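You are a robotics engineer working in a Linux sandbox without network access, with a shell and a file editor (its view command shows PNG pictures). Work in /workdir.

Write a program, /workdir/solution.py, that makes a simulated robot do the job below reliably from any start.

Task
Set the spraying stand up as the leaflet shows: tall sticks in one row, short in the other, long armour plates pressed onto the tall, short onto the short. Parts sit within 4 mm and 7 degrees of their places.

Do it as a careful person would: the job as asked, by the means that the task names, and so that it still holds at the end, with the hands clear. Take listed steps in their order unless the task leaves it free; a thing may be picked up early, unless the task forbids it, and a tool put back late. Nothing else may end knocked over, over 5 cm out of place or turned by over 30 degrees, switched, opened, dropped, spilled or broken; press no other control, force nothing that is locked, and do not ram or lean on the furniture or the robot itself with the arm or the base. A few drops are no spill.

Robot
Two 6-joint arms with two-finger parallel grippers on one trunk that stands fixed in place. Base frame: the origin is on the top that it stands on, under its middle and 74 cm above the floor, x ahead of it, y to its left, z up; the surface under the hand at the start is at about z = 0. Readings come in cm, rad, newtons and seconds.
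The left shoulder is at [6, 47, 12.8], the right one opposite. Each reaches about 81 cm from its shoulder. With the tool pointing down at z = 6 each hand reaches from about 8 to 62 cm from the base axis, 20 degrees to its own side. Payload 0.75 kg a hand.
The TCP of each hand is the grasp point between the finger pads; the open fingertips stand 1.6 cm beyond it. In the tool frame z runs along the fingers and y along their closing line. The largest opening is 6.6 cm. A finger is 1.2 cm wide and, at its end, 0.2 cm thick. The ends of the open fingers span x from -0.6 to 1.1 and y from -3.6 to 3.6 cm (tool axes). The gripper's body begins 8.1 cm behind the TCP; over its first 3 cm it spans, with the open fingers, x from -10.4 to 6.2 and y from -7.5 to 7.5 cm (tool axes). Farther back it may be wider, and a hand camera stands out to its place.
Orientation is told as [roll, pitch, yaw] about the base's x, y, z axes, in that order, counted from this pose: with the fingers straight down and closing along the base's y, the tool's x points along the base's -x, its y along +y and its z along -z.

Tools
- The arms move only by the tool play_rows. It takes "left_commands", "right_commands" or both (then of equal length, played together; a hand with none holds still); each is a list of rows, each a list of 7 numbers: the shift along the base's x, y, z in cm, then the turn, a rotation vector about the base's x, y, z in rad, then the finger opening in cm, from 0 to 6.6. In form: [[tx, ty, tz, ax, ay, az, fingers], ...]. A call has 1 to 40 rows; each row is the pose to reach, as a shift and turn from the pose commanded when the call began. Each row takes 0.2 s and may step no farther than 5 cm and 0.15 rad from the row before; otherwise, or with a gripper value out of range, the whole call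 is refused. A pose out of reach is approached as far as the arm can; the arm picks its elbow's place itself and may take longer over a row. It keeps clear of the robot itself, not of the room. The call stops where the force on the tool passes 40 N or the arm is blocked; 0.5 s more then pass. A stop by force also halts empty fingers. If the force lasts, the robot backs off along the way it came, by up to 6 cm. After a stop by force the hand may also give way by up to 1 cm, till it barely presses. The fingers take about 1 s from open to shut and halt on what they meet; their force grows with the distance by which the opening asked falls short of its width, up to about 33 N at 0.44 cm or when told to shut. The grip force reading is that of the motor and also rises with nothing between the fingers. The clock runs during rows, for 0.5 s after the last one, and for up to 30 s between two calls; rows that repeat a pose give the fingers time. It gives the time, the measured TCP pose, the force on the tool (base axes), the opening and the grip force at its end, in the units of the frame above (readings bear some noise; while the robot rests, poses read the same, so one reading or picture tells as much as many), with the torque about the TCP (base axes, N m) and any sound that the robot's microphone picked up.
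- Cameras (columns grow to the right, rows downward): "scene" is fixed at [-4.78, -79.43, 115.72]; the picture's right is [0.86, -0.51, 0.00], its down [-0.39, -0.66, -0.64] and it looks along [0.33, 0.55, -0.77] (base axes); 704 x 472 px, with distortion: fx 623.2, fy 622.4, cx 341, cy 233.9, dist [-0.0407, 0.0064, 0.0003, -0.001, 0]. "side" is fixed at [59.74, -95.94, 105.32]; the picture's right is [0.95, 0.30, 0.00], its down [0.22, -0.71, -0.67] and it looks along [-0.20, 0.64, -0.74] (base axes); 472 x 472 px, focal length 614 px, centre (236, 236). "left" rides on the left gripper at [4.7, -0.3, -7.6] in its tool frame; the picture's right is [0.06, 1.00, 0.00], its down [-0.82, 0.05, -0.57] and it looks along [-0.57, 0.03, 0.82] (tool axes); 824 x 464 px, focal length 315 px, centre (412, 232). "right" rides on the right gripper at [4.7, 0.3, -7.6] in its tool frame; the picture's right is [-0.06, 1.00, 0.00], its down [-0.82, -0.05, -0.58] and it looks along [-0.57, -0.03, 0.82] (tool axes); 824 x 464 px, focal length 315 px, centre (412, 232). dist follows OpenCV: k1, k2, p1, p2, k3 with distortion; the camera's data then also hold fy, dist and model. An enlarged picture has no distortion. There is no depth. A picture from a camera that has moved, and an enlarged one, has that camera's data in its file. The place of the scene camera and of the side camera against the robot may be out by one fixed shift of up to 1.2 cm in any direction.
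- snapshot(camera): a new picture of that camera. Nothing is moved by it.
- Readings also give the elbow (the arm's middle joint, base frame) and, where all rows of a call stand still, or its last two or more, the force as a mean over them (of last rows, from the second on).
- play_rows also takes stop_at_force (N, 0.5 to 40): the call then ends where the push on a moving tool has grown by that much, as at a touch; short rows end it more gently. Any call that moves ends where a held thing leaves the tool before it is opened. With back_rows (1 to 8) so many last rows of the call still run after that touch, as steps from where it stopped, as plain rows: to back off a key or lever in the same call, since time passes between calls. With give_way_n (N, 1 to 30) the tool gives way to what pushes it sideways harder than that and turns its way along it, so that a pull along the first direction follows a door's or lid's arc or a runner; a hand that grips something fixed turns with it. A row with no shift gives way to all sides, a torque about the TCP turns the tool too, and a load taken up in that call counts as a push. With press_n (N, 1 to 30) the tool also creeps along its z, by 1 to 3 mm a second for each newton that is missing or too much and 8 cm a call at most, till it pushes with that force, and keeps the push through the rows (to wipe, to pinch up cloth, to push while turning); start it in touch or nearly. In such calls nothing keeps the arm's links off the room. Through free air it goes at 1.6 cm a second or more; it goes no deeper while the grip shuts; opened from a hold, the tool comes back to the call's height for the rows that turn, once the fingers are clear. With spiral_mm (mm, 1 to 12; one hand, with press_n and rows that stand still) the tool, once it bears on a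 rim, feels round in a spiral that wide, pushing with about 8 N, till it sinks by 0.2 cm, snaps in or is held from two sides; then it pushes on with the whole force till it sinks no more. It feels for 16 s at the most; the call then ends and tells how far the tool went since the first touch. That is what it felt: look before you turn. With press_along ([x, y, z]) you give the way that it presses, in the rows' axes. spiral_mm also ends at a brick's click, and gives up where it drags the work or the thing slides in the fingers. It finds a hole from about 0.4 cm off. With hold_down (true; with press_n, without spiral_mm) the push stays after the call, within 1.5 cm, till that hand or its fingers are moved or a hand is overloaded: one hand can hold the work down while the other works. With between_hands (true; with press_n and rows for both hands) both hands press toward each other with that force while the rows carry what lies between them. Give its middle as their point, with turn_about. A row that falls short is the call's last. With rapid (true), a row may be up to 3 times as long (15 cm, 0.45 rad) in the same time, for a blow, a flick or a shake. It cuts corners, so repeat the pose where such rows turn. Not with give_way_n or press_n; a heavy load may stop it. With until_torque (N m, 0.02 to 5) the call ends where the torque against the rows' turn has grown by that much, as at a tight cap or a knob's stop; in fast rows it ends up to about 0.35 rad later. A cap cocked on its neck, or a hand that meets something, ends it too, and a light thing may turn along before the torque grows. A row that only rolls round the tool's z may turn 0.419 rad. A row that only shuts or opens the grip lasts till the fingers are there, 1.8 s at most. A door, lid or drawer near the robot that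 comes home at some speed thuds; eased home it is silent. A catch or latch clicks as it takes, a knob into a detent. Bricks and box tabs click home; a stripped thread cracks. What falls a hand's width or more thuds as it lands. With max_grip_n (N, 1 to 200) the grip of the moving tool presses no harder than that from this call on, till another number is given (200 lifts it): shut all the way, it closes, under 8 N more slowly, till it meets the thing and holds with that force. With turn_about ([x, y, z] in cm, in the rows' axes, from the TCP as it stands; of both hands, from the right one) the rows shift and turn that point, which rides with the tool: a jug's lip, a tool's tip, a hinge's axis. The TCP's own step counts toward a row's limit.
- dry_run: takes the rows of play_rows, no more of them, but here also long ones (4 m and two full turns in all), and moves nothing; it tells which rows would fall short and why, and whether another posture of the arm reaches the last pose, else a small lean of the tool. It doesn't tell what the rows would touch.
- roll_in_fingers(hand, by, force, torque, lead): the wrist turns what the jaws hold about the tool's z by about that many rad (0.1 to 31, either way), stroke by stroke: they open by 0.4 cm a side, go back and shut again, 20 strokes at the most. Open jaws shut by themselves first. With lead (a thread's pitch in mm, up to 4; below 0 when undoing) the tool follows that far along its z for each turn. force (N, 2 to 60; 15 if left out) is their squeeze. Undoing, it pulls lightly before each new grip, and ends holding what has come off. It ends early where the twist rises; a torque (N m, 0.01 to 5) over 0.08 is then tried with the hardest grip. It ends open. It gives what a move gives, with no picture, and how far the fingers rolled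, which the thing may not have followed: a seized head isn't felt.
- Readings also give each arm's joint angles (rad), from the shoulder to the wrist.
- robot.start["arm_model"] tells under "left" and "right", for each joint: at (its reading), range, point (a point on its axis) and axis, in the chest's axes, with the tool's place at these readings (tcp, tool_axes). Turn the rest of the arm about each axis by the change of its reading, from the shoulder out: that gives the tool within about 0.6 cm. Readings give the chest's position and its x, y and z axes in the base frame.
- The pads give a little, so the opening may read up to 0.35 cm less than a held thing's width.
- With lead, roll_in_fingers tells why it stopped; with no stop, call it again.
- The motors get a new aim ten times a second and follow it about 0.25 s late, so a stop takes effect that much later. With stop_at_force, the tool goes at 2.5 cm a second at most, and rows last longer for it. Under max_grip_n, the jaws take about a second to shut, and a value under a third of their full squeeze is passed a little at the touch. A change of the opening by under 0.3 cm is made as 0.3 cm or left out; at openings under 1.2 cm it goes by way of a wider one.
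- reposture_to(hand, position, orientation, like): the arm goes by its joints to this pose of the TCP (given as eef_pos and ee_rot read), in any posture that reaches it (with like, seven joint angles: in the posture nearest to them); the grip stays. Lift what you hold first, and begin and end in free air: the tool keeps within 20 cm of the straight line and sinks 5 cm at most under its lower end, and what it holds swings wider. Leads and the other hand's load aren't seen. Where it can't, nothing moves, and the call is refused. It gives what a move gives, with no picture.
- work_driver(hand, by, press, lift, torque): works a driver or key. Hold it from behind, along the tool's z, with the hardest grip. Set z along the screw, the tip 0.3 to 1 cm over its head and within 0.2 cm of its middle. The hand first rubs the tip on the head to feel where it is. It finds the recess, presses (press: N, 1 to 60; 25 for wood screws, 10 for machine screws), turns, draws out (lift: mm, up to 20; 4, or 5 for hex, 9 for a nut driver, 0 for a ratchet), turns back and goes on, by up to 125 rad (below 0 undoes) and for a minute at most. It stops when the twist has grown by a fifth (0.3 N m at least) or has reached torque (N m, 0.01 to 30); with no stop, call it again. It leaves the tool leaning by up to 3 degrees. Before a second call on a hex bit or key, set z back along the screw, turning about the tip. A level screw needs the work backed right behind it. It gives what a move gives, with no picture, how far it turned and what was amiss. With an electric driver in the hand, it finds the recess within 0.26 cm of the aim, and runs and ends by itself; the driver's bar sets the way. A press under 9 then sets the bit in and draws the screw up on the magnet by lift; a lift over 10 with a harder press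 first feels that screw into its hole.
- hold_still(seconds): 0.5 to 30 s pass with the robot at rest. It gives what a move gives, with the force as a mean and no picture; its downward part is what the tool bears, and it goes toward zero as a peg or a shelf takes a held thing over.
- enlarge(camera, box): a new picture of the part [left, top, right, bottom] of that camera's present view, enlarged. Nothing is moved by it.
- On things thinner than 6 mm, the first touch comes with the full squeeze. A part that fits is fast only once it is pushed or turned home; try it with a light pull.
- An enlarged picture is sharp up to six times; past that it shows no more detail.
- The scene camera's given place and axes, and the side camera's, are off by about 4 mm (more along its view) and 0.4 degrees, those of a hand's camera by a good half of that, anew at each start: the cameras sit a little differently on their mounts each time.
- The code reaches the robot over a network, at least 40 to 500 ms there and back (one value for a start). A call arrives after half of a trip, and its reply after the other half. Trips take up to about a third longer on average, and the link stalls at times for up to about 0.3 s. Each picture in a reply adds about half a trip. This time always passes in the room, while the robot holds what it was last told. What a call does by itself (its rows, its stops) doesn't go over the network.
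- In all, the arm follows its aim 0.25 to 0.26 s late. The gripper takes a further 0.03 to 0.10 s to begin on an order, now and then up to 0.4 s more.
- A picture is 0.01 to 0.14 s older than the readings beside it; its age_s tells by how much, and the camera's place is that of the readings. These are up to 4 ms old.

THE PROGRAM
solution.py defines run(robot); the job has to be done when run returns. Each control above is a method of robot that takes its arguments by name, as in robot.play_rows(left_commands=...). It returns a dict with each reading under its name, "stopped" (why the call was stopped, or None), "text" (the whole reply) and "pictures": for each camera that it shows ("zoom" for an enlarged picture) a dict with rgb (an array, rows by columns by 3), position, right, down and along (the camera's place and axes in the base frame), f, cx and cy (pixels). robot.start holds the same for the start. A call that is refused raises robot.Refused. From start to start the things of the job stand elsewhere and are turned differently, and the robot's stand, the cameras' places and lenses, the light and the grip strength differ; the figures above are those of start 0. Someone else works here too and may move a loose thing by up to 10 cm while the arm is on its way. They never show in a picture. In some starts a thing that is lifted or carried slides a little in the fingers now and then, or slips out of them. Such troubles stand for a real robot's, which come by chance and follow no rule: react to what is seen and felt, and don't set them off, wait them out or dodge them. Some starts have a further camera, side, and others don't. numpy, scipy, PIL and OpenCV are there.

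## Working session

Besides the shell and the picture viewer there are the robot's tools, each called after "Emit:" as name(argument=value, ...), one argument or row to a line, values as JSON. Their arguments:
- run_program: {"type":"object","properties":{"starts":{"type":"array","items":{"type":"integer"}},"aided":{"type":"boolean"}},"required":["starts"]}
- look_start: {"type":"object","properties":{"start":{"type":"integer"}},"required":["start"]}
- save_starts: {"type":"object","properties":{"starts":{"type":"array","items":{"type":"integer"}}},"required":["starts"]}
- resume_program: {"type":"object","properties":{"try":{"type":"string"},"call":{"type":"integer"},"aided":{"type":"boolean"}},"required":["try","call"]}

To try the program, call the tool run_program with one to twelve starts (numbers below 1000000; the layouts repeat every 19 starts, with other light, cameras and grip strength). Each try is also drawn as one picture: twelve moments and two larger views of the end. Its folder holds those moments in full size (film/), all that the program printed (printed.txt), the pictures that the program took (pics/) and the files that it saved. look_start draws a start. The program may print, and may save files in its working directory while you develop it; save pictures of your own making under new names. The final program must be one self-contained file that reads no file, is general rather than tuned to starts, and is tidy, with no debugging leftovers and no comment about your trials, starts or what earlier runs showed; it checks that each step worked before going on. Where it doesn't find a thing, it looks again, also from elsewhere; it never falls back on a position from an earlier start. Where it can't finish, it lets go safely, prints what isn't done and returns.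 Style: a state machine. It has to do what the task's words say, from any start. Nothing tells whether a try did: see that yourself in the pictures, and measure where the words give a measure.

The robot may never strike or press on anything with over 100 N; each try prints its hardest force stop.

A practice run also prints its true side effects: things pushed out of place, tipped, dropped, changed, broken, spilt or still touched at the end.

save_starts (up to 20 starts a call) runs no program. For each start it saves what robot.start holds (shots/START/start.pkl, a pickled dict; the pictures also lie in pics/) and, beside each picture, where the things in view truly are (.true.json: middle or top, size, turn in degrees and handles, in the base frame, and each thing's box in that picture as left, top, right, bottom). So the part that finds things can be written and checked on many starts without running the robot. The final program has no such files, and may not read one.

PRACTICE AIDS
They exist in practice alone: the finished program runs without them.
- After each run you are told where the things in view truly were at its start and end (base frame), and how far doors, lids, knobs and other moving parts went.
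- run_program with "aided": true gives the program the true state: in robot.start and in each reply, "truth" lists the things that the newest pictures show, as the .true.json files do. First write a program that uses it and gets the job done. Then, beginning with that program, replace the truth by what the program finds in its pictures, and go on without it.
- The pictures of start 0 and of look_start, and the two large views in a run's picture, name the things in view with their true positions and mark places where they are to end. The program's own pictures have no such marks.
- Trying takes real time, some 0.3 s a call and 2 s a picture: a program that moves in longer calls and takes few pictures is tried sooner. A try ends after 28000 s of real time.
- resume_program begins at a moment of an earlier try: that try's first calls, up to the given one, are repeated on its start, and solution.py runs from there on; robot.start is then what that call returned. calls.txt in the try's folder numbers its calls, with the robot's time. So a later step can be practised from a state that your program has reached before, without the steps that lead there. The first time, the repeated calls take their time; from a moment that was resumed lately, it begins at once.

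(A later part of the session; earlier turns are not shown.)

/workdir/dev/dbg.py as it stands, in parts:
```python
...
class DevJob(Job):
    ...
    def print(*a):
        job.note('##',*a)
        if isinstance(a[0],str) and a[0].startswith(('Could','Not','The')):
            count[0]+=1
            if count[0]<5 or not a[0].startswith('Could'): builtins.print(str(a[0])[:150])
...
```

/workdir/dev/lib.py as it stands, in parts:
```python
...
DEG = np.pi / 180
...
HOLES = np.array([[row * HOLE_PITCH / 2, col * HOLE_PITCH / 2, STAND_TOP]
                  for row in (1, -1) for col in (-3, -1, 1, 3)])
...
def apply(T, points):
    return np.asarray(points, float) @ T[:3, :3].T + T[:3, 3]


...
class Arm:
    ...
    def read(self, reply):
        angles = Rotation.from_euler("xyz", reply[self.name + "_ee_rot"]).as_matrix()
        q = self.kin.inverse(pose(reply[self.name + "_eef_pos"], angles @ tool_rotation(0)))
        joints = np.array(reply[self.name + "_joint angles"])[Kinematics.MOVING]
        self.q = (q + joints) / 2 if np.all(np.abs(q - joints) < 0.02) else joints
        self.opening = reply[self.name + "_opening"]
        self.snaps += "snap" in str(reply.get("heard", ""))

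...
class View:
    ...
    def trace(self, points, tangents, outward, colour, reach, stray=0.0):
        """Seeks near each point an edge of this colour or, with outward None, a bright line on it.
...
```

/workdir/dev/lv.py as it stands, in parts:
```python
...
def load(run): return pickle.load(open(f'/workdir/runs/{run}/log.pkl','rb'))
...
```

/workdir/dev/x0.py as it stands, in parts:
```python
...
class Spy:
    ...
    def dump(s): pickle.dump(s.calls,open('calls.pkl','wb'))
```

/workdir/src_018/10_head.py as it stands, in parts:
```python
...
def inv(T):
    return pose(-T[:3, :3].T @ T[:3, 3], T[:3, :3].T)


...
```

```bash
cd /workdir; cat src/60_world.py; cat dev/dbg.py dev/stop.py; cat dev/g6.py; cat dev/r7.py; ls runs | tail -14
```

```text
# -------------------------------------------------------------------- world

class World:
    """What is known of the table: its fixtures, the loose parts and the parts on the stand."""
    TABLE_LOW, TABLE_HIGH = np.array([2.0, -58.0]), np.array([66.0, 58.0])
    ARM_BASE_HALF, MAST_HALF = (10.0, 10.0, 1.2), (5.0, 5.0, 3.0)
    ARM_BASE_GUARD, MAST_GUARD = (11.3, 11.1, 8.7), (6.3, 6.3, 6.9)

    def __init__(self, calibration, mat, arms):
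        self.calibration, self.mat, self.arms = calibration, mat, arms
        self.racks = {}
        self.leaflet = None
        self.loose = []
        self.mounted = {}
        self.failed_grasps = []
        self.cells = np.mgrid[self.TABLE_LOW[0]:self.TABLE_HIGH[0]:2.5, self.TABLE_LOW[1]:self.TABLE_HIGH[1]:2.5,
                              0:1].reshape(3, -1).T
        self.unseen, self.doubts = np.zeros((2, len(self.cells)))

    def seat(self, kind, hole):
        """The pose in which a part belongs."""
        return self.calibration.stand @ flat_pose(*HOLES[hole, :2], 90 * DEG, STAND_TOP + kind.seat)

    def grounds(self):
        """The boxes on which parts can lie."""
        stand = self.calibration.stand
        table = pose((40, 0, -5)), (200, 200, 5)
        boxes = [table, (self.mat, (*MAT_HALF, MAT_TOP)), (stand, (*STAND_HALF, STAND_TOP))]
        for side in (-1, 1):
            boxes.append((stand @ pose((side * (STAND_HALF[0] + 0.6), 0, 1.3)), (0.6, 2.7, 0.6)))
            boxes.append((stand @ pose((0, side * (STAND_HALF[1] + 0.6), 1.3)), (2.7, 0.6, 0.6)))
        return boxes + [(rack, RACK_HALF) for rack in self.racks.values()]

    def _leaflet_card(self):
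        """The leaflet's face; until it is found, one that may stand anywhere behind the mat."""
        foot = self.mat @ pose((MAT_HALF[0] + 2, 0, 0)) if self.leaflet is None else self.leaflet
        width = LEAFLET_WIDTH + (20 if self.leaflet is None else 1)
        slope = pose((0, 0, 0.5), rot(-EY * LEAFLET_SLOPE))
        return foot @ slope @ pose((LEAFLET_LENGTH / 2 - 0.5, 0, -1.5)), (LEAFLET_LENGTH / 2 + 0.5, width / 2, 1.5)

    def fixtures(self):
        boxes = [self._leaflet_card(), (pose((0, 0, 3)), self.MAST_HALF), (pose((0, 0, 60)), (2.5, 2.5, 60))]
        for x, y, _ in (arm.kin.shoulder for arm in self.arms):
            boxes += [(pose((x, y, 1.2)), self.ARM_BASE_HALF), (pose((x, y, 7)), (6, 6, 7))]
        return boxes

    def guards(self):
        """The boxes round the robot's body that its controller lets no hand enter, going by its own readings."""
        return [(pose(), self.MAST_GUARD)] + [(pose(arm.kin.shoulder * [1, 1, 0]), half) for arm in self.arms
                                              for half in (self.ARM_BASE_GUARD, (5.8, 5.8, 17.0))]

    def part_boxes(self, without=None):
        return [(part.T, part.kind.half) for part in [*self.loose, *self.mounted.values()] if part is not without]

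    def solids(self, without=None):
        return Solids(self.grounds() + self.fixtures() + self.part_boxes(without))

    def is_ready(self, kind, place):
        """Whether a part can go there now: the place is free and, on the stand, a plate finds its stick."""
        bare = isinstance(kind, Plate) and place.mount and (kind.stick, place.mount[1]) not in self.mounted
        return not bare and self.is_free(kind, place.T)

    def is_free(self, kind, T, only=None):
        """Whether a part could take this pose without touching a loose one, or only this one."""
        boxes = [(part.T, part.kind.half) for part in self.loose if only in (None, part)]
        return not boxes or (Solids(boxes).distance(apply(T, kind.balls[:, :3])) - kind.balls[:, 3]).min() > -0.35

    def open_places(self, kind):
        """The places on the stand that still wait for a part of this kind."""
        return [Place(self.seat(kind, hole), mount=(kind, hole)) for hole in STEPS[kind]
                if (kind, hole) not in self.mounted]

    def free_spots(self, kind):
        """A few points on the mat, between the arms, with room round them for a part."""
        spots = apply(self.mat, [(x, y, MAT_TOP + 1) for x in (-11, -8, -5) for y in np.arange(-20, 21, 2.5)])
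        room = Solids(self.grounds()[2:] + self.part_boxes()).distance(spots) - kind.half.max()
        merit = np.where(room > 1.2, np.minimum(room, 3.5) - 0.25 * np.abs(spots[:, 1]), -np.inf)
        for _ in range(3):
            if np.isfinite(merit.max()):
                spot = spots[merit.argmax()]
                merit[np.linalg.norm(spots - spot, axis=1) < 4.5] = -np.inf
                yield spot

    def holes_for(self, kind):
        """The open places of this kind on the stand and, for a stick, those in the racks."""
        holes = [hole for rack in self.racks.values() for hole in apply(rack, RACK_HOLES) if isinstance(kind, Stick)]
        places = [Place(pose(hole + kind.seat * EZ), in_hole=True) for hole in holes] + self.open_places(kind)
        return [place for place in places if self.is_ready(kind, place)]

    def resting_places(self, kind, upright=False):
        """Where a part can be put down for the time being: in empty holes and on the mat."""
        places = [Place(place.T, in_hole=True) for place in self.holes_for(kind) if isinstance(kind, Stick)]
        places += [Place(pose((*spot[:2], MAT_TOP + np.abs(rest[2]) @ kind.half), rot(EZ * yaw * DEG) @ rest))
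                   for spot in self.free_spots(kind) for rest in kind.RESTS
                   for yaw in range(0, 180 if rest[2, 2] > 0.9 else 360, 30)]
        places.sort(key=lambda place: place.T[2, 2] < 0.9)
        return [place for place in places if place.T[2, 2] > 0.9 or not upright]

    def skew(self, mount):
        """By how much a mounted part was last seen turned out of line."""
        return offset(self.seat(*mount), self.mounted[mount].T)[5]

    def missing(self, kind):
        """How many parts of this kind are neither mounted nor known to lie somewhere."""
        return len(self.open_places(kind)) - sum(part.kind is kind for part in self.loose)

    def suspect(self, point=None):
        """Marks the table as worth another search: most of all round this point, else round the mat."""
        self.cells[:, 2] = Solids(self.grounds()).height(self.cells) + 0.8
        if point is None:
            away = np.linalg.norm(np.maximum(np.abs(apply(inv(self.mat), self.cells))[:, :2] - MAT_HALF, 0), axis=1)
        else:
            away = np.linalg.norm(self.cells[:, :2] - point[:2], axis=1)
        exposed = Solids(self.fixtures()).hit(self.cells + 40 * EZ, -EZ) > 40
        self.unseen = np.maximum(self.unseen, exposed / (1 + (away / 9) ** 2) ** 1.5)

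    def forget(self, part):
        if part in self.loose:
            self.loose.remove(part)
            self.suspect(part.centre)

    def strike_off(self, mount):
        """Notes that a mounted part is gone from its place."""
        if mount in self.mounted:
            self.suspect(self.mounted.pop(mount).centre)

    def _cover(self, view):
        rays = self.cells - view.eye
        around = view.shows(self.cells + circle(np.zeros(3), 2.0, 6)[0][:, None]).mean(0)
        shown = around ** 2 * view.shows(self.cells) * (self.solids().hit(view.eye, rays) > 1)
        self.unseen *= 1 - 0.95 * shown * ramp(rays @ view.T[:3, 2], 55, 20) * steepness(view.eye, self.cells)

    def sight(self, view, centre, radius, without=None):
        """The view cropped to a place, with all that stands before it masked out; None if out of the picture."""
        crop = view.cropped(centre, radius)
        if crop is not None:
            grid, (height, width) = crop.pixel_grid(3), crop.rgb.shape[:2]
            rays = unit(crop.rays(grid))
            depth = self.solids(without).hit(crop.eye, rays)
            nearer = depth < rays @ (centre - crop.eye)
            met = crop.eye + np.where(nearer, depth, 0)[..., None] * rays
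            table_behind = np.any(np.abs(apply(inv(self.mat), crop.on_level(grid, 0.0))[..., :2]) > MAT_HALF, -1)
            hidden = (nearer & (met[..., 2] > centre[2] - 0.2) & (np.linalg.norm(met - centre, axis=-1) > 1.0)
                      & (table_behind | (met[..., 2] > MAT_TOP + 0.1)))
            bare = depth >= Solids(self.grounds()).hit(crop.eye, rays)
            hidden, bare = (mask.repeat(3, 0).repeat(3, 1)[:height, :width] for mask in (hidden, bare))
            crop.masks["free"][hidden] = 0
            crop.masks["bare"] = grown(bare.astype(np.uint8) * 255, -3)
        return crop

    def sight_of(self, view, part):
        """The same for a part; None unless most of it shows."""
        sight = self.sight(view, part.centre, max(np.linalg.norm(part.kind.half), 2.5) + 0.6, part)
        shown = sight is not None and sight.shows(part.kind.core(part.T)).mean() > 0.7
        return sight if shown else None

    def fit_resting(self, kind, T, sights):
        """Fits a part that is mounted, stands in a hole, lies on the ground or leans on an edge."""
        centre, grounds = T[:3, 3], Solids(self.grounds())
        if isinstance(kind, Plate) and centre[2] > STAND_TOP + kind.seat - 1:
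            return fit_pose(kind, T, sights, pose(centre), (0.3, 0.3, 0.2, 2 * DEG, 2 * DEG, 0.5))
        if isinstance(kind, Stick) and T[2, 2] > 0.9:
            foot = pose((*centre[:2], grounds.height(centre)))
            return fit_pose(kind, shifted(foot, kind.seat * EZ), sights, foot, (0.7, 0.7, 0.1, DEG, DEG, 1e-3))
        levels = grounds.height(apply(T, LATTICE * (kind.half + 0.4)))
        ground = levels[np.abs(levels - centre[2] + kind.depth(T)).argmin()]
        level = pose(centre, kind.levelled(T[:3, :3]))
        leaning = np.ptp(levels) > 0.1 and not is_near(T, level, 1, 6 * DEG)
        T, give = (T, 7 * DEG) if leaning else (level, 0.7 * DEG)
        for _ in range(1 + leaning):
            T = shifted(T, (ground + kind.depth(T) - T[2, 3]) * EZ)
            fit = fit_pose(kind, T, sights, pose(T[:3, 3]), (2, 2, 0.04 + 0.06 * leaning, give, give, 0.5))
            T = fit.T
        return fit

    def _is_borne(self, fit):
        """Whether a loose part could rest like that: not sunk in the ground, and with something under its middle."""
        if fit.T[2, 3] > STAND_TOP + fit.kind.seat - 1 or (isinstance(fit.kind, Stick) and fit.T[2, 2] > 0.9):
            return True
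        points = apply(fit.T, LATTICE * fit.kind.half)
        gaps = Solids(self.grounds()).distance(points)
        feet = points[gaps < 0.3, :2] - fit.T[:2, 3]
        return gaps.min() > -0.35 and len(feet) > 0 and (feet @ compass(8).T).max(0).min() > -0.3

    def _best_fit(self, guesses, sights):
        """The likeliest of these guesses, fitted."""
        fits = [self.fit_resting(kind, T, sights) for kind, T in guesses]
        weights = np.array([min(sight.scale_at(fits[0].T[:3, 3]), 20) for sight in sights]) ** 2
        costs = [np.average([fit.kind.mismatch(sight, fit.T) for sight in sights], weights=weights)
                 - 0.3 * fit.found + 0.3 * (not self._is_borne(fit)) + 0.03 * fit.kind.oddness(fit.T) for fit in fits]
        return fits[np.argmin(costs)]

    def _unexplained(self, view, without=None):
        """The view with all masked out that known things account for."""
        known, rest = view.blank(), copy.copy(view)
        for T, half in [self._leaflet_card()] + self.part_boxes(without):
            view.silhouette(apply(T, np.mgrid[-1:1:9j, -1:1:9j, -1:1:2j].reshape(3, -1).T * half), known)
        for hole in apply(self.calibration.stand, HOLES):
            view.silhouette(circle(hole, RING_RADIUS + 0.1, 10)[0], known)
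        rest.masks = dict(view.masks, free=view.masks["free"] & ~grown(known, 1))
        return rest

    def _blobs(self, view, colour):
        """Outlines of the patches of this colour, and the ground under each."""
        patches = (view.masks[colour] & view.masks["free"] > 127).astype(np.uint8)
        grounds = Solids([(shifted(T, 0.6 * EZ), half) for T, half in self.grounds()])
        for contour in cv2.findContours(grown(grown(patches, -1), 1), cv2.RETR_EXTERNAL, cv2.CHAIN_APPROX_NONE)[0]:
            blob = contour[:, 0].astype(float)
            ray = view.rays(blob.mean(0))
            if ray[2] > -0.3 * np.linalg.norm(ray):
                continue
            point = view.eye + grounds.hit(view.eye, ray) * ray
            scale = view.scale_at(point)
            if (scale > 6 and 0.7 < cv2.contourArea(contour) / scale ** 2 < 22
                    and np.all(point[:2] > self.TABLE_LOW) and np.all(point[:2] < self.TABLE_HIGH)):
                yield blob, point

    def _guesses(self, view, blob, point, colour):
        """The likeliest kinds and poses for a blob: flat on each level near it, or leaning from one to another."""
        kinds = [kind for kind in STEPS if kind.colour == colour]
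        if isinstance(kinds[0], Stick):
            return [(kinds[0], T) for T in kinds[0].guesses(view, point, Solids(self.grounds()))]
        ring, _, outward = circle(point, 2.2, 24)
        levels = Solids(self.grounds()).height(ring).round(1)
        supports = [(level, np.eye(3)) for level in np.unique(levels)]
        if len(supports) > 1:
            axis = unit(np.cross(levels @ outward, EZ))
            supports += [(levels.min(), rot(axis * lean * DEG)) for lean in (13, 27)]
        guesses = []
        for ground, tilt in supports:
            ranked = sorted(guesses_from_blob(view, blob, ground, tilt, kinds), key=lambda guess: guess[0])
            guesses += [guess for guess in ranked if guess[0] < ranked[0][0] + 0.1][:8]
        return [(kind, T) for error, kind, T in guesses if error < 0.35]

    @staticmethod
    def _credible(fit, sight):
        return fit.seen > 0.55 and fit.found > 0.55 and fit.kind.shows_in(sight, fit.T)

    def study(self, part, view):
        """Judges anew what a loose part is and how it lies; tells whether it is there and known well enough."""
        sight = self.sight_of(view, part)
        if sight is None:
            return isinstance(part.kind, Stick) and part.best_scale > 10
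        guesses = [(part.kind, part.T)]
        if isinstance(part.kind, Plate) or not part.upright:
            rest = self._unexplained(view, part)
            for blob, point in self._blobs(rest, part.kind.colour):
                if np.linalg.norm(point - part.centre) < 2:
                    guesses += self._guesses(rest, blob, point, part.kind.colour)
        sights = [sight] + part.sights
        fit = self._best_fit(guesses, sights)
        if not self._credible(fit, sight) and part.sights:
            sights = [sight]
            fit = self._best_fit(guesses, sights)
        if not self._credible(fit, sight):
            return False
        part.kind, part.T = fit.kind, closest_twin(fit.kind, fit.T, part.T)
        part.sights = sights[:1] + sorted(sights[1:], key=lambda old: -old.scale_at(part.centre))[:2]
        return True

    def _fit_seated(self, kind, seat, sight):
        """Fits a part that stands in a hole or sits on a pin, however it is turned there."""
        turns = (0, -20, 20, -45, 45, 70, -70) if isinstance(kind, Plate) else (0,)
        return self._best_fit([(kind, seat @ flat_pose(0, 0, turn * DEG)) for turn in turns], [sight])

    def verify(self, mount, view):
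        """Whether the view shows a mounted part well, and at its place; one that is plainly gone is struck off."""
        part, seat = self.mounted[mount], self.seat(*mount)
        part.T = seat @ flat_pose(0, 0, self.skew(mount))
        sight, plate = self.sight_of(view, part), isinstance(part.kind, Plate)
        if sight is None or sight.scale_at(part.centre) < 10 or (plate and steepness(view.eye, part.centre) < 0.75):
            return False
        fit = self._fit_seated(part.kind, seat, sight)
        if self._credible(fit, sight) and np.linalg.norm(fit.T[:3, 3] - seat[:3, 3]) < 0.7:
            part.T = closest_twin(part.kind, fit.T, seat)
            return True
        if part.kind.presence(sight, seat) < 0.3:
            self.strike_off(mount)
        return False

    def _presence(self, view, part):
        """How much of a part shows its colour where it should be, and the sight; nan where the view can't tell."""
        sight = self.sight_of(view, part)
        if sight is None or sight.scale_at(part.centre) < 6 or part.kind.end_on(part.T, view.eye):
            return np.nan, None
        return part.kind.presence(sight, part.T), sight

    def _scan_seats(self, view):
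        """Keeps track of the bare sticks on the stand, and finds parts that got into a hole or onto a pin unnoticed."""
        for kind, hole in list(self.mounted):
            bare = isinstance(kind, Stick) and sum(other == hole for _, other in self.mounted) == 1
            if bare and self._presence(view, self.mounted[kind, hole])[0] < 0.1:
                self.strike_off((kind, hole))
        for kind in STEPS:
            for place in self.holes_for(kind) if self.missing(kind) > 0 else []:
                presence, sight = self._presence(view, Part(kind, place.T))
                if presence > (0.6 if isinstance(kind, Stick) else 0.4):
                    self._add(self._fit_seated(kind, place.T, sight), sight, place.mount)

    def scan(self, view):
        """Drops the parts that are gone, refines the loose ones that show well and adds new ones."""
        self._cover(view)
        for part in list(self.loose):
            presence, sight = self._presence(view, part)
            if presence < 0.15:
                self.forget(part)
            elif sight:
                closer = sight.scale_at(part.centre) > (0.8 if isinstance(part.kind, Plate) else 1.5) * part.best_scale
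                if closer or len(part.sights) < 2:
                    self.study(part, view)
        self._scan_seats(view)
        rest = self._unexplained(view)
        for colour in [kind.colour for kind in (TALL_STICK, SHORT_STICK) if self.missing(kind) > 0] + [Plate.colour]:
            for blob, point in self._blobs(rest, colour):
                guesses = self._guesses(rest, blob, point, colour)
                sight = self.sight(view, point, 3.0 if colour == "grey" else 6.0) if guesses else None
                if sight is not None:
                    self._add(self._best_fit(guesses, [sight]), sight)

    def add_rack(self, kind, rack, views):
        """Takes in a rack and the sticks that stand in it, and sets the rack right by them."""
        self.racks[kind] = rack
        parts = [Part(kind, pose(hole + kind.seat * EZ)) for hole in apply(rack, RACK_HOLES)]
        self.loose += parts
        shifts = []
        for part in parts:
            sights = [sight for sight in (self.sight_of(view, part) for view in views) if sight is not None]
            part.sights = sorted(sights, key=lambda sight: -sight.scale_at(part.centre))[:3]
            if part.sights:
                fit = self.fit_resting(kind, part.T, part.sights)
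                shifts.append(fit.T[:3, 3] - part.centre)
                part.T = fit.T
        if shifts:
            self.racks[kind] = shifted(rack, np.median(shifts, 0) * [1, 1, 0])

    def _add(self, fit, sight, mount=None):
        """Takes in a new part; if it does not show well enough, its place is marked for a closer look."""
        if Solids(self.part_boxes() + self.fixtures()).distance(fit.kind.core(fit.T)).min() < -0.1:
            return
        part = Part(fit.kind, fit.T, [sight])
        vague = isinstance(fit.kind, Plate) and (fit.seen < 0.75 or fit.found < 0.7 or not self._is_borne(fit))
        if vague or not self._credible(fit, sight):
            cell = np.linalg.norm(self.cells - part.centre, axis=1).argmin()
            self.doubts[cell] += 1
            self.unseen[cell] += (3 + 17 * ramp(fit.found, 0.4, 0.9)) / self.doubts[cell] ** 2
        elif mount:
            self.mounted[mount] = part
        else:
            self.loose.append(part)




import pickle,time,traceback,builtins
np.set_printoptions(precision=2,suppress=True,linewidth=200)
class Spy:
    def __init__(s,robot): s.r=robot; s.calls=[]; s.start=robot.start; s.Refused=robot.Refused; s.last=robot.start
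    def __getattr__(s,n):
        f=getattr(s.r,n)
        def g(**k):
            r=f(**k); s.last=r; s.calls.append((n,k,{a:b for a,b in r.items() if a not in('pictures','text')})); return r
        return g
class DevJob(Job):
    STOP=None
    def __init__(s,robot):
        super().__init__(robot);s.log=[];s.f=open('trace.txt','w');s.state=None;s.t0=time.time()
    def note(s,*a): builtins.print(*a,file=s.f,flush=True)
    def step(s,state):
        s.state=state;t=time.process_time();n=len(s.robot.calls)
        new=super().step(state)
        x=''
        if state is State.CHOOSE and new is State.APPROACH:
            l=s.leg;x=f'{l.arm.name} {l.part.kind.name} {l.part.centre} up{l.part.T[2,:3]} w{l.width} -> {l.place.mount[1] if l.place.mount else l.place.T[:3,3]} cost {l.cost:.1f} z{(l.part.T@l.grasp)[:3,2]}'
        if state in(State.ORIENT,State.SEARCH) and s.world: x=str([s.world.missing(k) for k in STEPS])
        if s.hold and hasattr(s.hold,'fit'): x+=f' hold {s.hold.T[:3,3]} found {s.hold.fit.found:.2f} seen {s.hold.fit.seen:.2f} miss {np.array(s.miss())}'
        if state is State.CHECK and s.place.mount in s.world.mounted: x=str(offset(s.world.seat(*s.place.mount),s.world.mounted[s.place.mount].T)*[1,1,1,57,57,57])+str(s.world.mounted[s.place.mount].home)
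        s.note(f"{state.name}>{new.name} call {n}-{len(s.robot.calls)} look {len(s.log)} t {s.robot.last.get('t')} cpu {time.process_time()-t:.1f} {x}")
        if s.STOP and s.STOP(s): return State.FINISH
        return new
    def look(s):
        v=super().look();w=s.world;h=s.hold
        s.log.append(dict(state=s.state.name,call=len(s.robot.calls),arm=s.arm.name,T=v.T,tool=v.tool,q=s.arm.q,opening=s.arm.opening,marks=v.marks,stand=w.calibration.stand,mat=w.mat,bal=s.balance[s.arm.name],
            racks={k.name:r for k,r in w.racks.items()},leaflet=w.leaflet,loose=[(p.kind.name,p.T) for p in w.loose],mounted=[(k.name,i) for k,i in w.mounted],hold=h and (h.kind.name,h.T,h.width),
            target=s.leg and (s.leg.part.kind.name,s.leg.part.T),truth=s.robot.last.get('truth'),x=w.calibration.x.copy()))
        return v
def run(robot):
    global print
    job=DevJob(Spy(robot));count=[0]
    def print(*a):
        job.note('##',*a)
        if isinstance(a[0],str) and a[0].startswith(('Could','Not','The')):
            count[0]+=1
            if count[0]<5 or not a[0].startswith('Could'): builtins.print(str(a[0])[:150])
    try: job.run()
    except Exception: builtins.print(traceback.format_exc()[-700:]);job.note(traceback.format_exc())
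    finally:
        pickle.dump(job.log,open('log.pkl','wb'));pickle.dump(job.robot.calls,open('calls.pkl','wb'));job.f.close()
        builtins.print('real',round(time.time()-job.t0),'cpu',round(time.process_time()),'troubles',job.troubles)
Job.MAX_TROUBLES=12
from lv import *
import re,glob,os
rows=[]
for d in sorted(sum((glob.glob(f'/workdir/runs/{p}_start*') for p in sys.argv[1].split(',')),[])):
    if not os.path.exists(d+'/calls.pkl'): continue
    C=pickle.load(open(d+'/calls.pkl','rb'));L=pickle.load(open(d+'/log.pkl','rb'))
    if not L or not C[5][2].get('truth'): continue
    S=L[min(len(L)-1,30)]['stand']
    state={}
    for l in open(d+'/trace.txt'):
        m=re.match(r'(\w+)>\w+ call (\d+)-(\d+)',l)
        if m:
            for i in range(int(m[2]),int(m[3])): state[i]=(m[1],i-int(m[2]))
    prev=None
    for i,(f,k,r) in enumerate(C):
        T=r.get('truth')
        if not T or f!='play_rows': continue
        st=[t for t in T if 'stick' in t['name'] and t['centre'][2] in(6.5,5.0,6.4,4.9) and abs(apply(inv(S),t['centre'])[1])<10 and abs(apply(inv(S),t['centre'])[0])<4]
        h='left' if 'left_commands' in k else 'right';tcp=np.array(r[h+'_eef_pos'])
        if prev:
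            J=[]
            for t in prev:
                if np.linalg.norm((t['centre']-tcp)[:2])<2.8: continue
                u=min([u for u in T if u['name']==t['name']] or [t],key=lambda u:np.linalg.norm(np.subtract(u['centre'],t['centre'])))
                if np.linalg.norm(np.subtract(u['centre'],t['centre']))<0.8: J.append(abs((u['yaw']-t['yaw']+180)%360-180))
            if J and max(J)>12:
                print(d[-11:],i,state.get(i),h[0],'tcp in stand',apply(inv(S),tcp).round(1),'F',r[h+'_force'],'J',np.int_(J),r.get('heard',''))
        prev=st
import pickle,numpy as np,collections
S=pickle.load(open('/workdir/v/r5.pkl','rb'))
def tab(name,f,SS):
    D=collections.defaultdict(lambda:[0,0])
    for r,s in SS:
        k=f(r,s);D[k][0]+=r['J']>3;D[k][1]+=1
    print(name,' '.join(f'{k}:{a}/{b}' for k,(a,b) in sorted(D.items())))
SS=[(r,s) for r,s in S if not r['touched'] and len(s)>2]
cnt=collections.Counter()
for r,s in SS: r['n']=cnt[r['run'],r['kind']];cnt[r['run'],r['kind']]+=1
tab('order',lambda r,s:(r['kind'],r['n']),SS)
tab('ptilt',lambda r,s:s[0]['pt'],SS)
tab('z before',lambda r,s:round(min([e['z'] for e in s[:next((i for i in range(1,len(s)) if s[i]['st']>0 or s[i]['z']<0.25 or s[i]['J']>3),1)]]),1),SS)
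for m in (22.5,30,36,45,60,90,180):
    tab(f'yaw%{m}',lambda r,s:int((s[0]['yaw']%m)/m*6),SS)
for m in (30,45,60,90):
    tab(f'rel%{m}',lambda r,s:int(((s[0]['yaw']-s[0]['pyaw'])%m)/m*6),SS)
runs=collections.Counter(r['run'] for r,s in SS if r['J']>3);print(collections.Counter(runs.values()),len(set(r['run'] for r,s in SS)))
031_start96
031_start97
031_start98
031_start99
032_start80
032_start83
032_start88
032_start89
032_start90
032_start92
032_start93
032_start96
032_start97
032_start98
```

```bash
cd /workdir; cat dev/r5.py; cat dev/lv.py; ls runs/032_start80; grep -c VAR runs/032_start*/trace.txt; grep -v "^CARRY>ALIGN\|^ALIGN>PRESS" runs/032_start80/trace.txt | tail -30 | cut -c1-200
```

```text
from lv import *
R=pickle.load(open('/workdir/v/n6.pkl','rb'));cache={}
rng=np.random.default_rng(0)
def series(r):
    import glob
    run=[d for d in glob.glob('/workdir/runs/*'+r['run'][-11:].lstrip('/s'))+glob.glob('/workdir/runs/'+r['run'].split('/')[-1])][0]
    if run not in cache: cache.clear();cache[run]=pickle.load(open(run+'/calls.pkl','rb'))
    C=cache[run];out=[];own=r['own'];prev=None;seat=11.2 if r['kind']=='l' else 8.2
    for i in range(r['call']-1,r['call']+12):
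        f,k,x=C[i];T=x.get('truth') or []
        if i>=r['call'] and f!='play_rows': break
        pl=[t for t in T if 'plate' in t['name'] and np.linalg.norm(np.subtract(t['centre'],own['centre'])[:2])<1.2 and t['centre'][2]>7]
        me=[t for t in T if 'stick' in t['name'] and np.linalg.norm(np.subtract(t['centre'],own['centre'])[:2])<1.2]
        oth=[t for t in T if 'stick' in t['name'] and t not in me and abs(t['centre'][2]-5.75)<0.9 and t['tilt']<10]
        J=0
        for t in prev or []:
            u=[u for u in oth if np.linalg.norm(np.subtract(u['centre'],t['centre']))<0.8]
            if u: J=max(J,abs((u[0]['yaw']-t['yaw']+180)%360-180))
        prev=oth;h='left' if 'left_commands' in k else 'right'
        if pl and me: out.append(dict(z=pl[0]['centre'][2]-seat,d=np.subtract(pl[0]['centre'],own['centre'])[:2],pt=pl[0]['tilt'],st=me[0]['tilt'],yaw=me[0]['yaw'],pyaw=pl[0]['yaw'],J=J,F=x.get(h+'_force',[0,0,0])[2],snap='snap' in str(x.get('heard'))))
    return out
S=[(r,series(r)) for r in R]
pickle.dump(S,open('/workdir/v/r5.pkl','wb'))
for r,s in S:
    if r['J']>3: print(r['run'],r['kind'],' '.join(f"{'*' if e['J']>3 else ''}{e['z']:.1f}/{e['st']}/{np.linalg.norm(e['d']):.1f}/{e['yaw']:.0f}" for e in s[:7]))
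print()
for k in rng.choice(len(S),14):
    r,s=S[k]
    if r['J']<=3: print(r['run'],r['kind'],' '.join(f"{e['z']:.1f}/{e['st']}/{np.linalg.norm(e['d']):.1f}/{e['yaw']:.0f}" for e in s[:7]))
import pickle,numpy as np,sys,cv2,json,time
sys.path.insert(0,'/workdir/dev')
from lib import *
np.set_printoptions(precision=2,suppress=True,linewidth=200)
def mkview(e):
    v=View(e['p'],e['bal']);v.T=e['T'];v.tool=e['tool'];v.raw=e['p']['rgb'];v.tag=e.get('tag','');v.e=e
    if e['p']['f']<400: v.hide_fingers(e['opening'])
    return v
def load(run): return pickle.load(open(f'/workdir/runs/{run}/log.pkl','rb'))
def sheet(ims,n=2,scale=1,name='z'):
    ims=list(ims)
    while len(ims)%n: ims.append(ims[0]*0)
    im=np.vstack([np.hstack(ims[i:i+n]) for i in range(0,len(ims),n)])
    if scale!=1: im=cv2.resize(im,None,fx=scale,fy=scale,interpolation=cv2.INTER_AREA)
    cv2.imwrite(f'/workdir/v/{name}.png',im[:,:,::-1])
def drawbox(im,v,T,half,col=(0,255,0),k=1,o=(0,0)):
    import itertools
    C=np.array(list(itertools.product((-1,1),repeat=3)))
    for i in range(8):
        for j in range(i):
            if np.abs(C[i]-C[j]).sum()==2:
                p=(v.project(apply(T,np.linspace(C[i],C[j],12)*half))-o+0.5)*k-0.5;p=p[np.isfinite(p).all(1)&(np.abs(p)<5000).all(1)]
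                if len(p)>1: cv2.polylines(im,[(p*16).astype(np.int32)],False,col,1,cv2.LINE_AA,4)
def truth(s):
    import re
    out=[];on=False
    for l in open('/workdir/v/a1.txt'):
        if l.startswith('start'): on=int(l.split()[1])==s%19;continue
        if on:
            m=re.match(r'\s*(\w+) .*?(\w+) (\[.*?\]) (\[.*?\]) (\S+) (\S+)',l);out.append((m[1]+' '+m[2],np.array(eval(m[3])),float(m[5]),float(m[6]),eval(m[4])))
    return out
def mkworld(L):
    S=L[-1]['stand'];cal=Calibration(('left','right'),np.r_[S[:2,3],np.arctan2(S[1,0],S[0,0])])
    return World(cal,L[0]['mat'],[(6,47,0),(6,-47,0)])
KINDS={k.name:k for k in STEPS}
def load2(run):
    import glob,os
    L=load(run);P=sorted((f for f in glob.glob(f'/workdir/runs/{run}/pics/*.png') if not os.path.basename(f).startswith('000')),key=lambda f:int(os.path.basename(f).split('_')[0]))
    assert len(P)>=len(L),(len(P),len(L))
    for e,f in zip(L,P): e['file']=f
    return L
def view2(e):
    p=json.load(open(e['file'][:-3]+'json'));p['rgb']=cv2.imread(e['file'])[:,:,::-1]
    v=View(p,e['bal']);v.T=e['T'];v.tool=e['tool'];v.raw=np.ascontiguousarray(p['rgb']);v.e=e;v.marks=e['marks'];v.hide_fingers(e['opening']);v.blend_label(e['mat']);return v
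class FakeArm:
    def __init__(s,y): s.kin=type('K',(),dict(shoulder=np.array([6,y,12.8])))
def world2(e,parts=True):
    S=e['stand'];cal=Calibration(('left','right'),np.r_[S[:2,3],np.arctan2(S[1,0],S[0,0])])
    w=World(cal,e['mat'],[FakeArm(47),FakeArm(-47)]);w.racks={KINDS[k]:r for k,r in e['racks'].items()};w.leaflet=e['leaflet']
    if parts:
        w.loose=[Part(KINDS[k],T) for k,T in e['loose']];w.mounted={(KINDS[k],i):Part(KINDS[k],w.seat(KINDS[k],i)) for k,i in e['mounted']}
    return w
def to_true(e,start):
    T=truth(start);m=np.mean([t[1][:2] for t in T if 'stick' in t[0]],0)-[8.65,0]
    return flat_pose(*m,0)@inv(e['mat'])
def tname(t): n=t['name'].split();return n[0]+' '+n[-1]
def crop_draw(v,centre,half,k,draw):
    c=v.project(centre);o=np.maximum((c-half).astype(int),0);im=np.zeros((2*half,2*half,3),np.uint8);a=v.raw[o[1]:o[1]+2*half,o[0]:o[0]+2*half];im[:a.shape[0],:a.shape[1]]=a
    im=cv2.resize(im,None,fx=k,fy=k,interpolation=cv2.INTER_CUBIC)
    def dots(P,col):
        for p in v.project(P):
            if np.isfinite(p).all(): cv2.circle(im,tuple(((p-o+.5)*k-.5).round().astype(int)),1,col,-1)
    draw(dots);return im
def outline_pts(kind,T,v): return apply(T,kind.outline(apply(inv(T),v.eye))[0])

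def plot(x,y,c=None,xr=None,yr=None,title='',w=300,h=300):
    x,y=np.asarray(x,float),np.asarray(y,float);xr=xr or (np.nanmin(x),np.nanmax(x)+1e-9);yr=yr or (np.nanmin(y),np.nanmax(y)+1e-9)
    im=np.full((h,w,3),255,np.uint8);X=lambda v:int((v-xr[0])/(xr[1]-xr[0])*(w-1));Y=lambda v:int((yr[1]-v)/(yr[1]-yr[0])*(h-1))
    for v in np.linspace(*yr,9): cv2.line(im,(0,Y(v)),(w,Y(v)),(220,220,220))
    cv2.line(im,(X(0),0),(X(0),h),(150,150,150));cv2.line(im,(0,Y(0)),(w,Y(0)),(150,150,150));cv2.rectangle(im,(0,0),(w-1,h-1),(0,0,0))
    c=np.zeros(len(x)) if c is None else np.asarray(c,float);c=(c-c.min())/(np.ptp(c)+1e-9)
    for a,b,k in zip(x,y,c):
        if np.isfinite(a+b): cv2.circle(im,(X(a),Y(np.clip(b,*yr))),2,(int(255*k),60,int(255-255*k)),-1)
    cv2.putText(im,f'{title} y{yr[0]:.3g}..{yr[1]:.3g}',(4,14),0,0.45,(0,0,0),1,cv2.LINE_AA);return im
class FakeRobot:
    def __init__(s,n): s.start=pickle.load(open(f'/workdir/shots/{n%19}/start.pkl','rb'))
def world3(e,st):
    """world with real arms at a log entry"""
    w=world2(e);w.calibration.x=e['x'].copy();r=FakeRobot(st);w.arms=[Arm(r,h,w.calibration) for h in('left','right')]
    for a in w.arms: a.q=a.kin.inverse(pose(a.kin.shoulder+(27,0,11),tool_rotation(0,10*DEG)))
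    a=w.arms[e['arm']=='right'];a.q=e['q'];a.opening=e['opening'];return w,a
def yl(T):
    z=T[:3,2];y=T[:3,1];h=np.arctan2(-y[0],y[1]);d=np.array([np.cos(h),np.sin(h),0]);return f'{h/DEG:.0f}/{np.arctan2(z@d,-z[2])/DEG:.0f}'
calls.pkl
calls.txt
film
film.png
log.pkl
pics
printed.txt
solution.py
trace.txt
runs/032_start80/trace.txt:44
runs/032_start83/trace.txt:44
runs/032_start88/trace.txt:44
runs/032_start89/trace.txt:44
runs/032_start90/trace.txt:44
runs/032_start92/trace.txt:44
runs/032_start93/trace.txt:44
runs/032_start96/trace.txt:44
runs/032_start97/trace.txt:44
runs/032_start98/trace.txt:44
VAR 2 0 626
PRESS>CARRY call 626-635 look 149 t 1070.2 cpu 0.1 
VAR 2 1 642
PRESS>CARRY call 642-651 look 152 t 1095.5 cpu 0.1 
VAR 0 2 659
PRESS>CARRY call 659-666 look 155 t 1117.6 cpu 0.0 
VAR 2 0 673
PRESS>CARRY call 673-683 look 158 t 1142.7 cpu 0.1 
VAR 1 1 691
PRESS>CARRY call 691-697 look 161 t 1165.9 cpu 0.0 
VAR 1 2 704
PRESS>CARRY call 704-710 look 164 t 1186.9 cpu 0.0 
VAR 2 0 717
PRESS>CARRY call 717-726 look 167 t 1211.2 cpu 0.1 
VAR 1 1 733
PRESS>CARRY call 733-740 look 170 t 1234.3 cpu 0.1 
VAR 0 2 748
PRESS>CARRY call 748-755 look 173 t 1258.3 cpu 0.1 
VAR 0 0 763
PRESS>CARRY call 763-771 look 177 t 1282.9 cpu 0.1 
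VAR 2 1 778
PRESS>CARRY call 778-786 look 180 t 1304.8 cpu 0.1 
VAR 1 2 793
PRESS>CARRY call 793-798 look 183 t 1323.5 cpu 0.0 
VAR 1 0 808
PRESS>CARRY call 808-813 look 187 t 1346.9 cpu 0.0 
VAR 1 1 822
PRESS>FINISH call 822-827 look 191 t 1369.1 cpu 0.0 
LAY_ASIDE>FINISH call 827-827 look 191 t 1369.1 cpu 0.0 
FINISH>FINISH call 827-827 look 191 t 1369.1 cpu 0.0 
```

```bash
cd /workdir/dev; cat > s1.py <<'E'
from lv import *
import re,glob,collections
rows=[]
for d in sorted(glob.glob('/workdir/runs/032_start*')):
    C=pickle.load(open(d+'/calls.pkl','rb'));L=pickle.load(open(d+'/log.pkl','rb'));S=L[-1]['stand']
    txt=open(d+'/trace.txt').read()
    line=[]
    for m in re.finditer(r'VAR (\d) (\d) (\d+)\n(?:##.*\n)*PRESS>\w+ call (\d+)-(\d+)',txt):
        v,h,a,b=int(m[1]),int(m[2]),int(m[4]),int(m[5])
        c=apply(S,HOLES[h])
        def sticks(i):
            T=C[i][2].get('truth') or []
            return [t for t in T if 'stick' in t['name'] and abs(t['centre'][2]-6.5)<0.6 and abs(apply(inv(S),t['centre'])[0])<4 and abs(apply(inv(S),t['centre'])[1])<10]
        prev=sticks(a-1);own=[t for t in prev if np.linalg.norm((t['centre']-c)[:2])<1.5]
        if not own: continue
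        own=own[0];J=0;Jown=0;ys=[]
        for i in range(a,b):
            cur=sticks(i)
            for t in prev:
                u=[u for u in cur if np.linalg.norm(np.subtract(u['centre'],t['centre']))<0.8]
                if u:
                    dd=abs((u[0]['yaw']-t['yaw']+180)%360-180)
                    if np.linalg.norm((t['centre']-c)[:2])<1.5: Jown=max(Jown,dd);ys.append(u[0]['yaw'])
                    else: J=max(J,dd)
            prev=cur
        rows.append(dict(run=d[-2:],v=v,h=h,yaw=own['yaw'],J=J,Jown=Jown,syaw=np.arctan2(S[1,0],S[0,0])/DEG,ys=ys))
        line.append(f"{'*' if J>3 else ''}{h}:{own['yaw']:.0f}")
    print(d[-2:],f"stand {rows[-1]['syaw']:.1f}",' '.join(line))
pickle.dump(rows,open('/workdir/v/s1.pkl','wb'))
def tab(name,f):
    D=collections.defaultdict(lambda:[0,0])
    for r in rows: k=f(r);D[k][0]+=r['J']>3;D[k][1]+=1
    print(name,' '.join(f'{k}:{a}/{b}' for k,(a,b) in sorted(D.items())))
tab('v',lambda r:r['v']);tab('yaw30',lambda r:int(r['yaw']%30));tab('h',lambda r:r['h'])
E
python3 s1.py
```

```text
80 stand 0.2 0:166 1:-150 2:-107 0:165 1:-148 2:-107 0:163 1:-147 2:-99 0:162 1:-147 2:-98 0:161 1:-146 2:-97 0:161 1:-148 2:-98 0:160 1:-153 2:-98 0:160 1:-153 2:-96 0:158 1:-153 2:-96 0:157 1:-153 2:-96 0:158 1:-153 2:-96 0:158 1:-156 2:-96 0:158 1:-159 2:-96 0:161 1:-159 2:-95 0:160 1:-159
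83 stand -0.5 1:-136 0:179 1:-136 0:180 1:-136 0:180 1:-141 0:-180 1:-133 0:180 1:-133 0:178 1:-124 0:-179 1:-124 0:175 1:-124 0:176 1:-124 0:175 1:-124 0:175 1:-123 0:176 1:-125 0:175 1:-125 0:180 1:-124 0:180 1:-118 0:179 1:-118 0:176 1:-116 0:175 1:-117 0:176 1:-118 0:174 1:-116 0:174 1:-116 0:174
88 stand -0.6 1:-120 2:-91 0:-165 1:-125 0:177 1:-124 2:-91 0:177 1:-125 2:-89 0:177 1:-125 2:-88 0:174 1:-127 2:-88 0:174 1:-126 2:-87 0:174 1:-126 2:-88 0:174 1:-126 2:-89 0:173 1:-126 2:-89 0:173 1:-126 2:-89 0:172 1:-126 2:-90 0:171 1:-129 2:-90 0:171 1:-129 2:-90 0:171 1:-129 2:-90 0:171
89 stand 0.4 *1:-106 1:-66 1:-68 1:-68 1:-68 1:-68 1:-68 1:-64 1:-65 1:-66 1:-67 1:-67 1:-66 1:-68 1:-68 1:-67 1:-66 1:-59 1:-60 1:-62 1:-62 1:-62 1:-62 1:-63 1:-63 1:-63 1:-63 1:-64 1:-63 1:-63
90 stand -0.1 1:-120 0:-179 1:-115 0:180 1:-110 0:-179 1:-112 0:-180 1:-113 0:-180 1:-113 0:-179 1:-115 0:179 1:-113 0:178 1:-114 0:178 1:-113 0:174 1:-113 0:174 1:-113 0:172 1:-113 0:171 1:-112 0:171 1:-112 0:171 1:-113 0:171 1:-113 0:171 1:-114 0:171 1:-113 0:171 1:-111 0:173 1:-115 0:172 1:-115 0:173
92 stand -0.1 2:-137 0:165 1:-179 2:-140 0:165 1:168 2:-140 0:165 1:170 2:-140 0:165 1:170 2:-140 0:165 1:172 2:-140 0:165 1:173 2:-140 0:158 1:173 2:-139 0:158 1:173 2:-139 0:158 1:173 2:-139 0:157 1:172 2:-139 0:157 1:173 2:-139 0:156 1:173 2:-142 0:155 1:173 2:-143 0:155 1:174 2:-137 0:155
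93 stand -0.5 3:-121 0:-135 1:-165 2:-165 3:-123 0:-137 1:-166 2:-165 3:-123 0:-138 1:-165 2:-165 3:-123 0:-138 1:-166 2:-167 3:-123 0:-138 1:-163 2:-167 3:-123 0:-139 1:-163 2:-167 3:-123 0:-141 1:-163 2:-169 3:-123 0:-143 1:-163 2:-173 3:-123 0:-143 1:-166 2:-173 3:-123 0:-143 1:-165 2:-173 3:-121 0:-164 1:-165 2:-173
96 stand -0.2 3:-106 2:-105 3:-106 2:-105 3:-110 2:-105 3:-112 2:-105 3:-112 2:-105 3:-112 2:-103 3:-112 2:-101 3:-112 2:-101 3:-111 2:-101 3:-111 2:-102 3:-114 2:-102 3:-115 2:-101 3:-115 2:-102 3:-114 2:-102 3:-114 2:-102 3:-115 2:-102 3:-115 2:-99 3:-115 2:-100 3:-115 2:-101 3:-116 2:-100 3:-114 2:-105 3:-114 2:-105
97 stand -0.6 3:-106 2:-108 3:-106 2:-108 3:-111 2:-108 3:-112 2:-109 3:-112 2:-109 3:-112 2:-109 3:-112 2:-110 3:-112 2:-110 3:-112 2:-111 3:-112 2:-112 3:-113 2:-111 3:-109 2:-113 3:-109 3:-109 3:-110 3:-109 3:-109 3:-109 3:-106 2:-114 3:-106 3:-103 3:-103 2:-112 3:-102 2:-115 3:-102 2:-115 3:-100 2:-115 3:-101 2:-115
98 stand 0.0 1:-135 0:-179 1:-134 0:-178 1:-134 0:-178 1:-132 0:-178 1:-130 0:-179 1:-131 0:-180 1:-131 0:-179 1:-131 0:-179 1:-131 0:-179 1:-132 0:-179 1:-130 0:180 1:-129 0:-178 1:-129 0:-175 1:-128 0:-175 1:-128 0:-175 1:-129 0:-175 1:-129 0:-174 1:-129 0:-173 1:-128 0:-173 1:-128 0:-173 1:-127 0:-174 1:-127 0:-175
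v 0:1/110 1:0/159 2:0/157
yaw30 0:0/19 1:0/16 2:0/12 3:0/4 4:0/5 5:0/22 6:0/11 7:0/26 8:0/25 9:0/8 10:0/14 11:0/19 12:0/7 13:0/9 14:1/13 15:0/24 16:0/4 17:0/9 18:0/11 19:0/10 20:0/7 21:0/24 22:0/19 23:0/18 24:0/27 25:0/12 26:0/13 27:0/24 28:0/7 29:0/7
h 0:0/122 1:1/151 2:0/94 3:0/59
```

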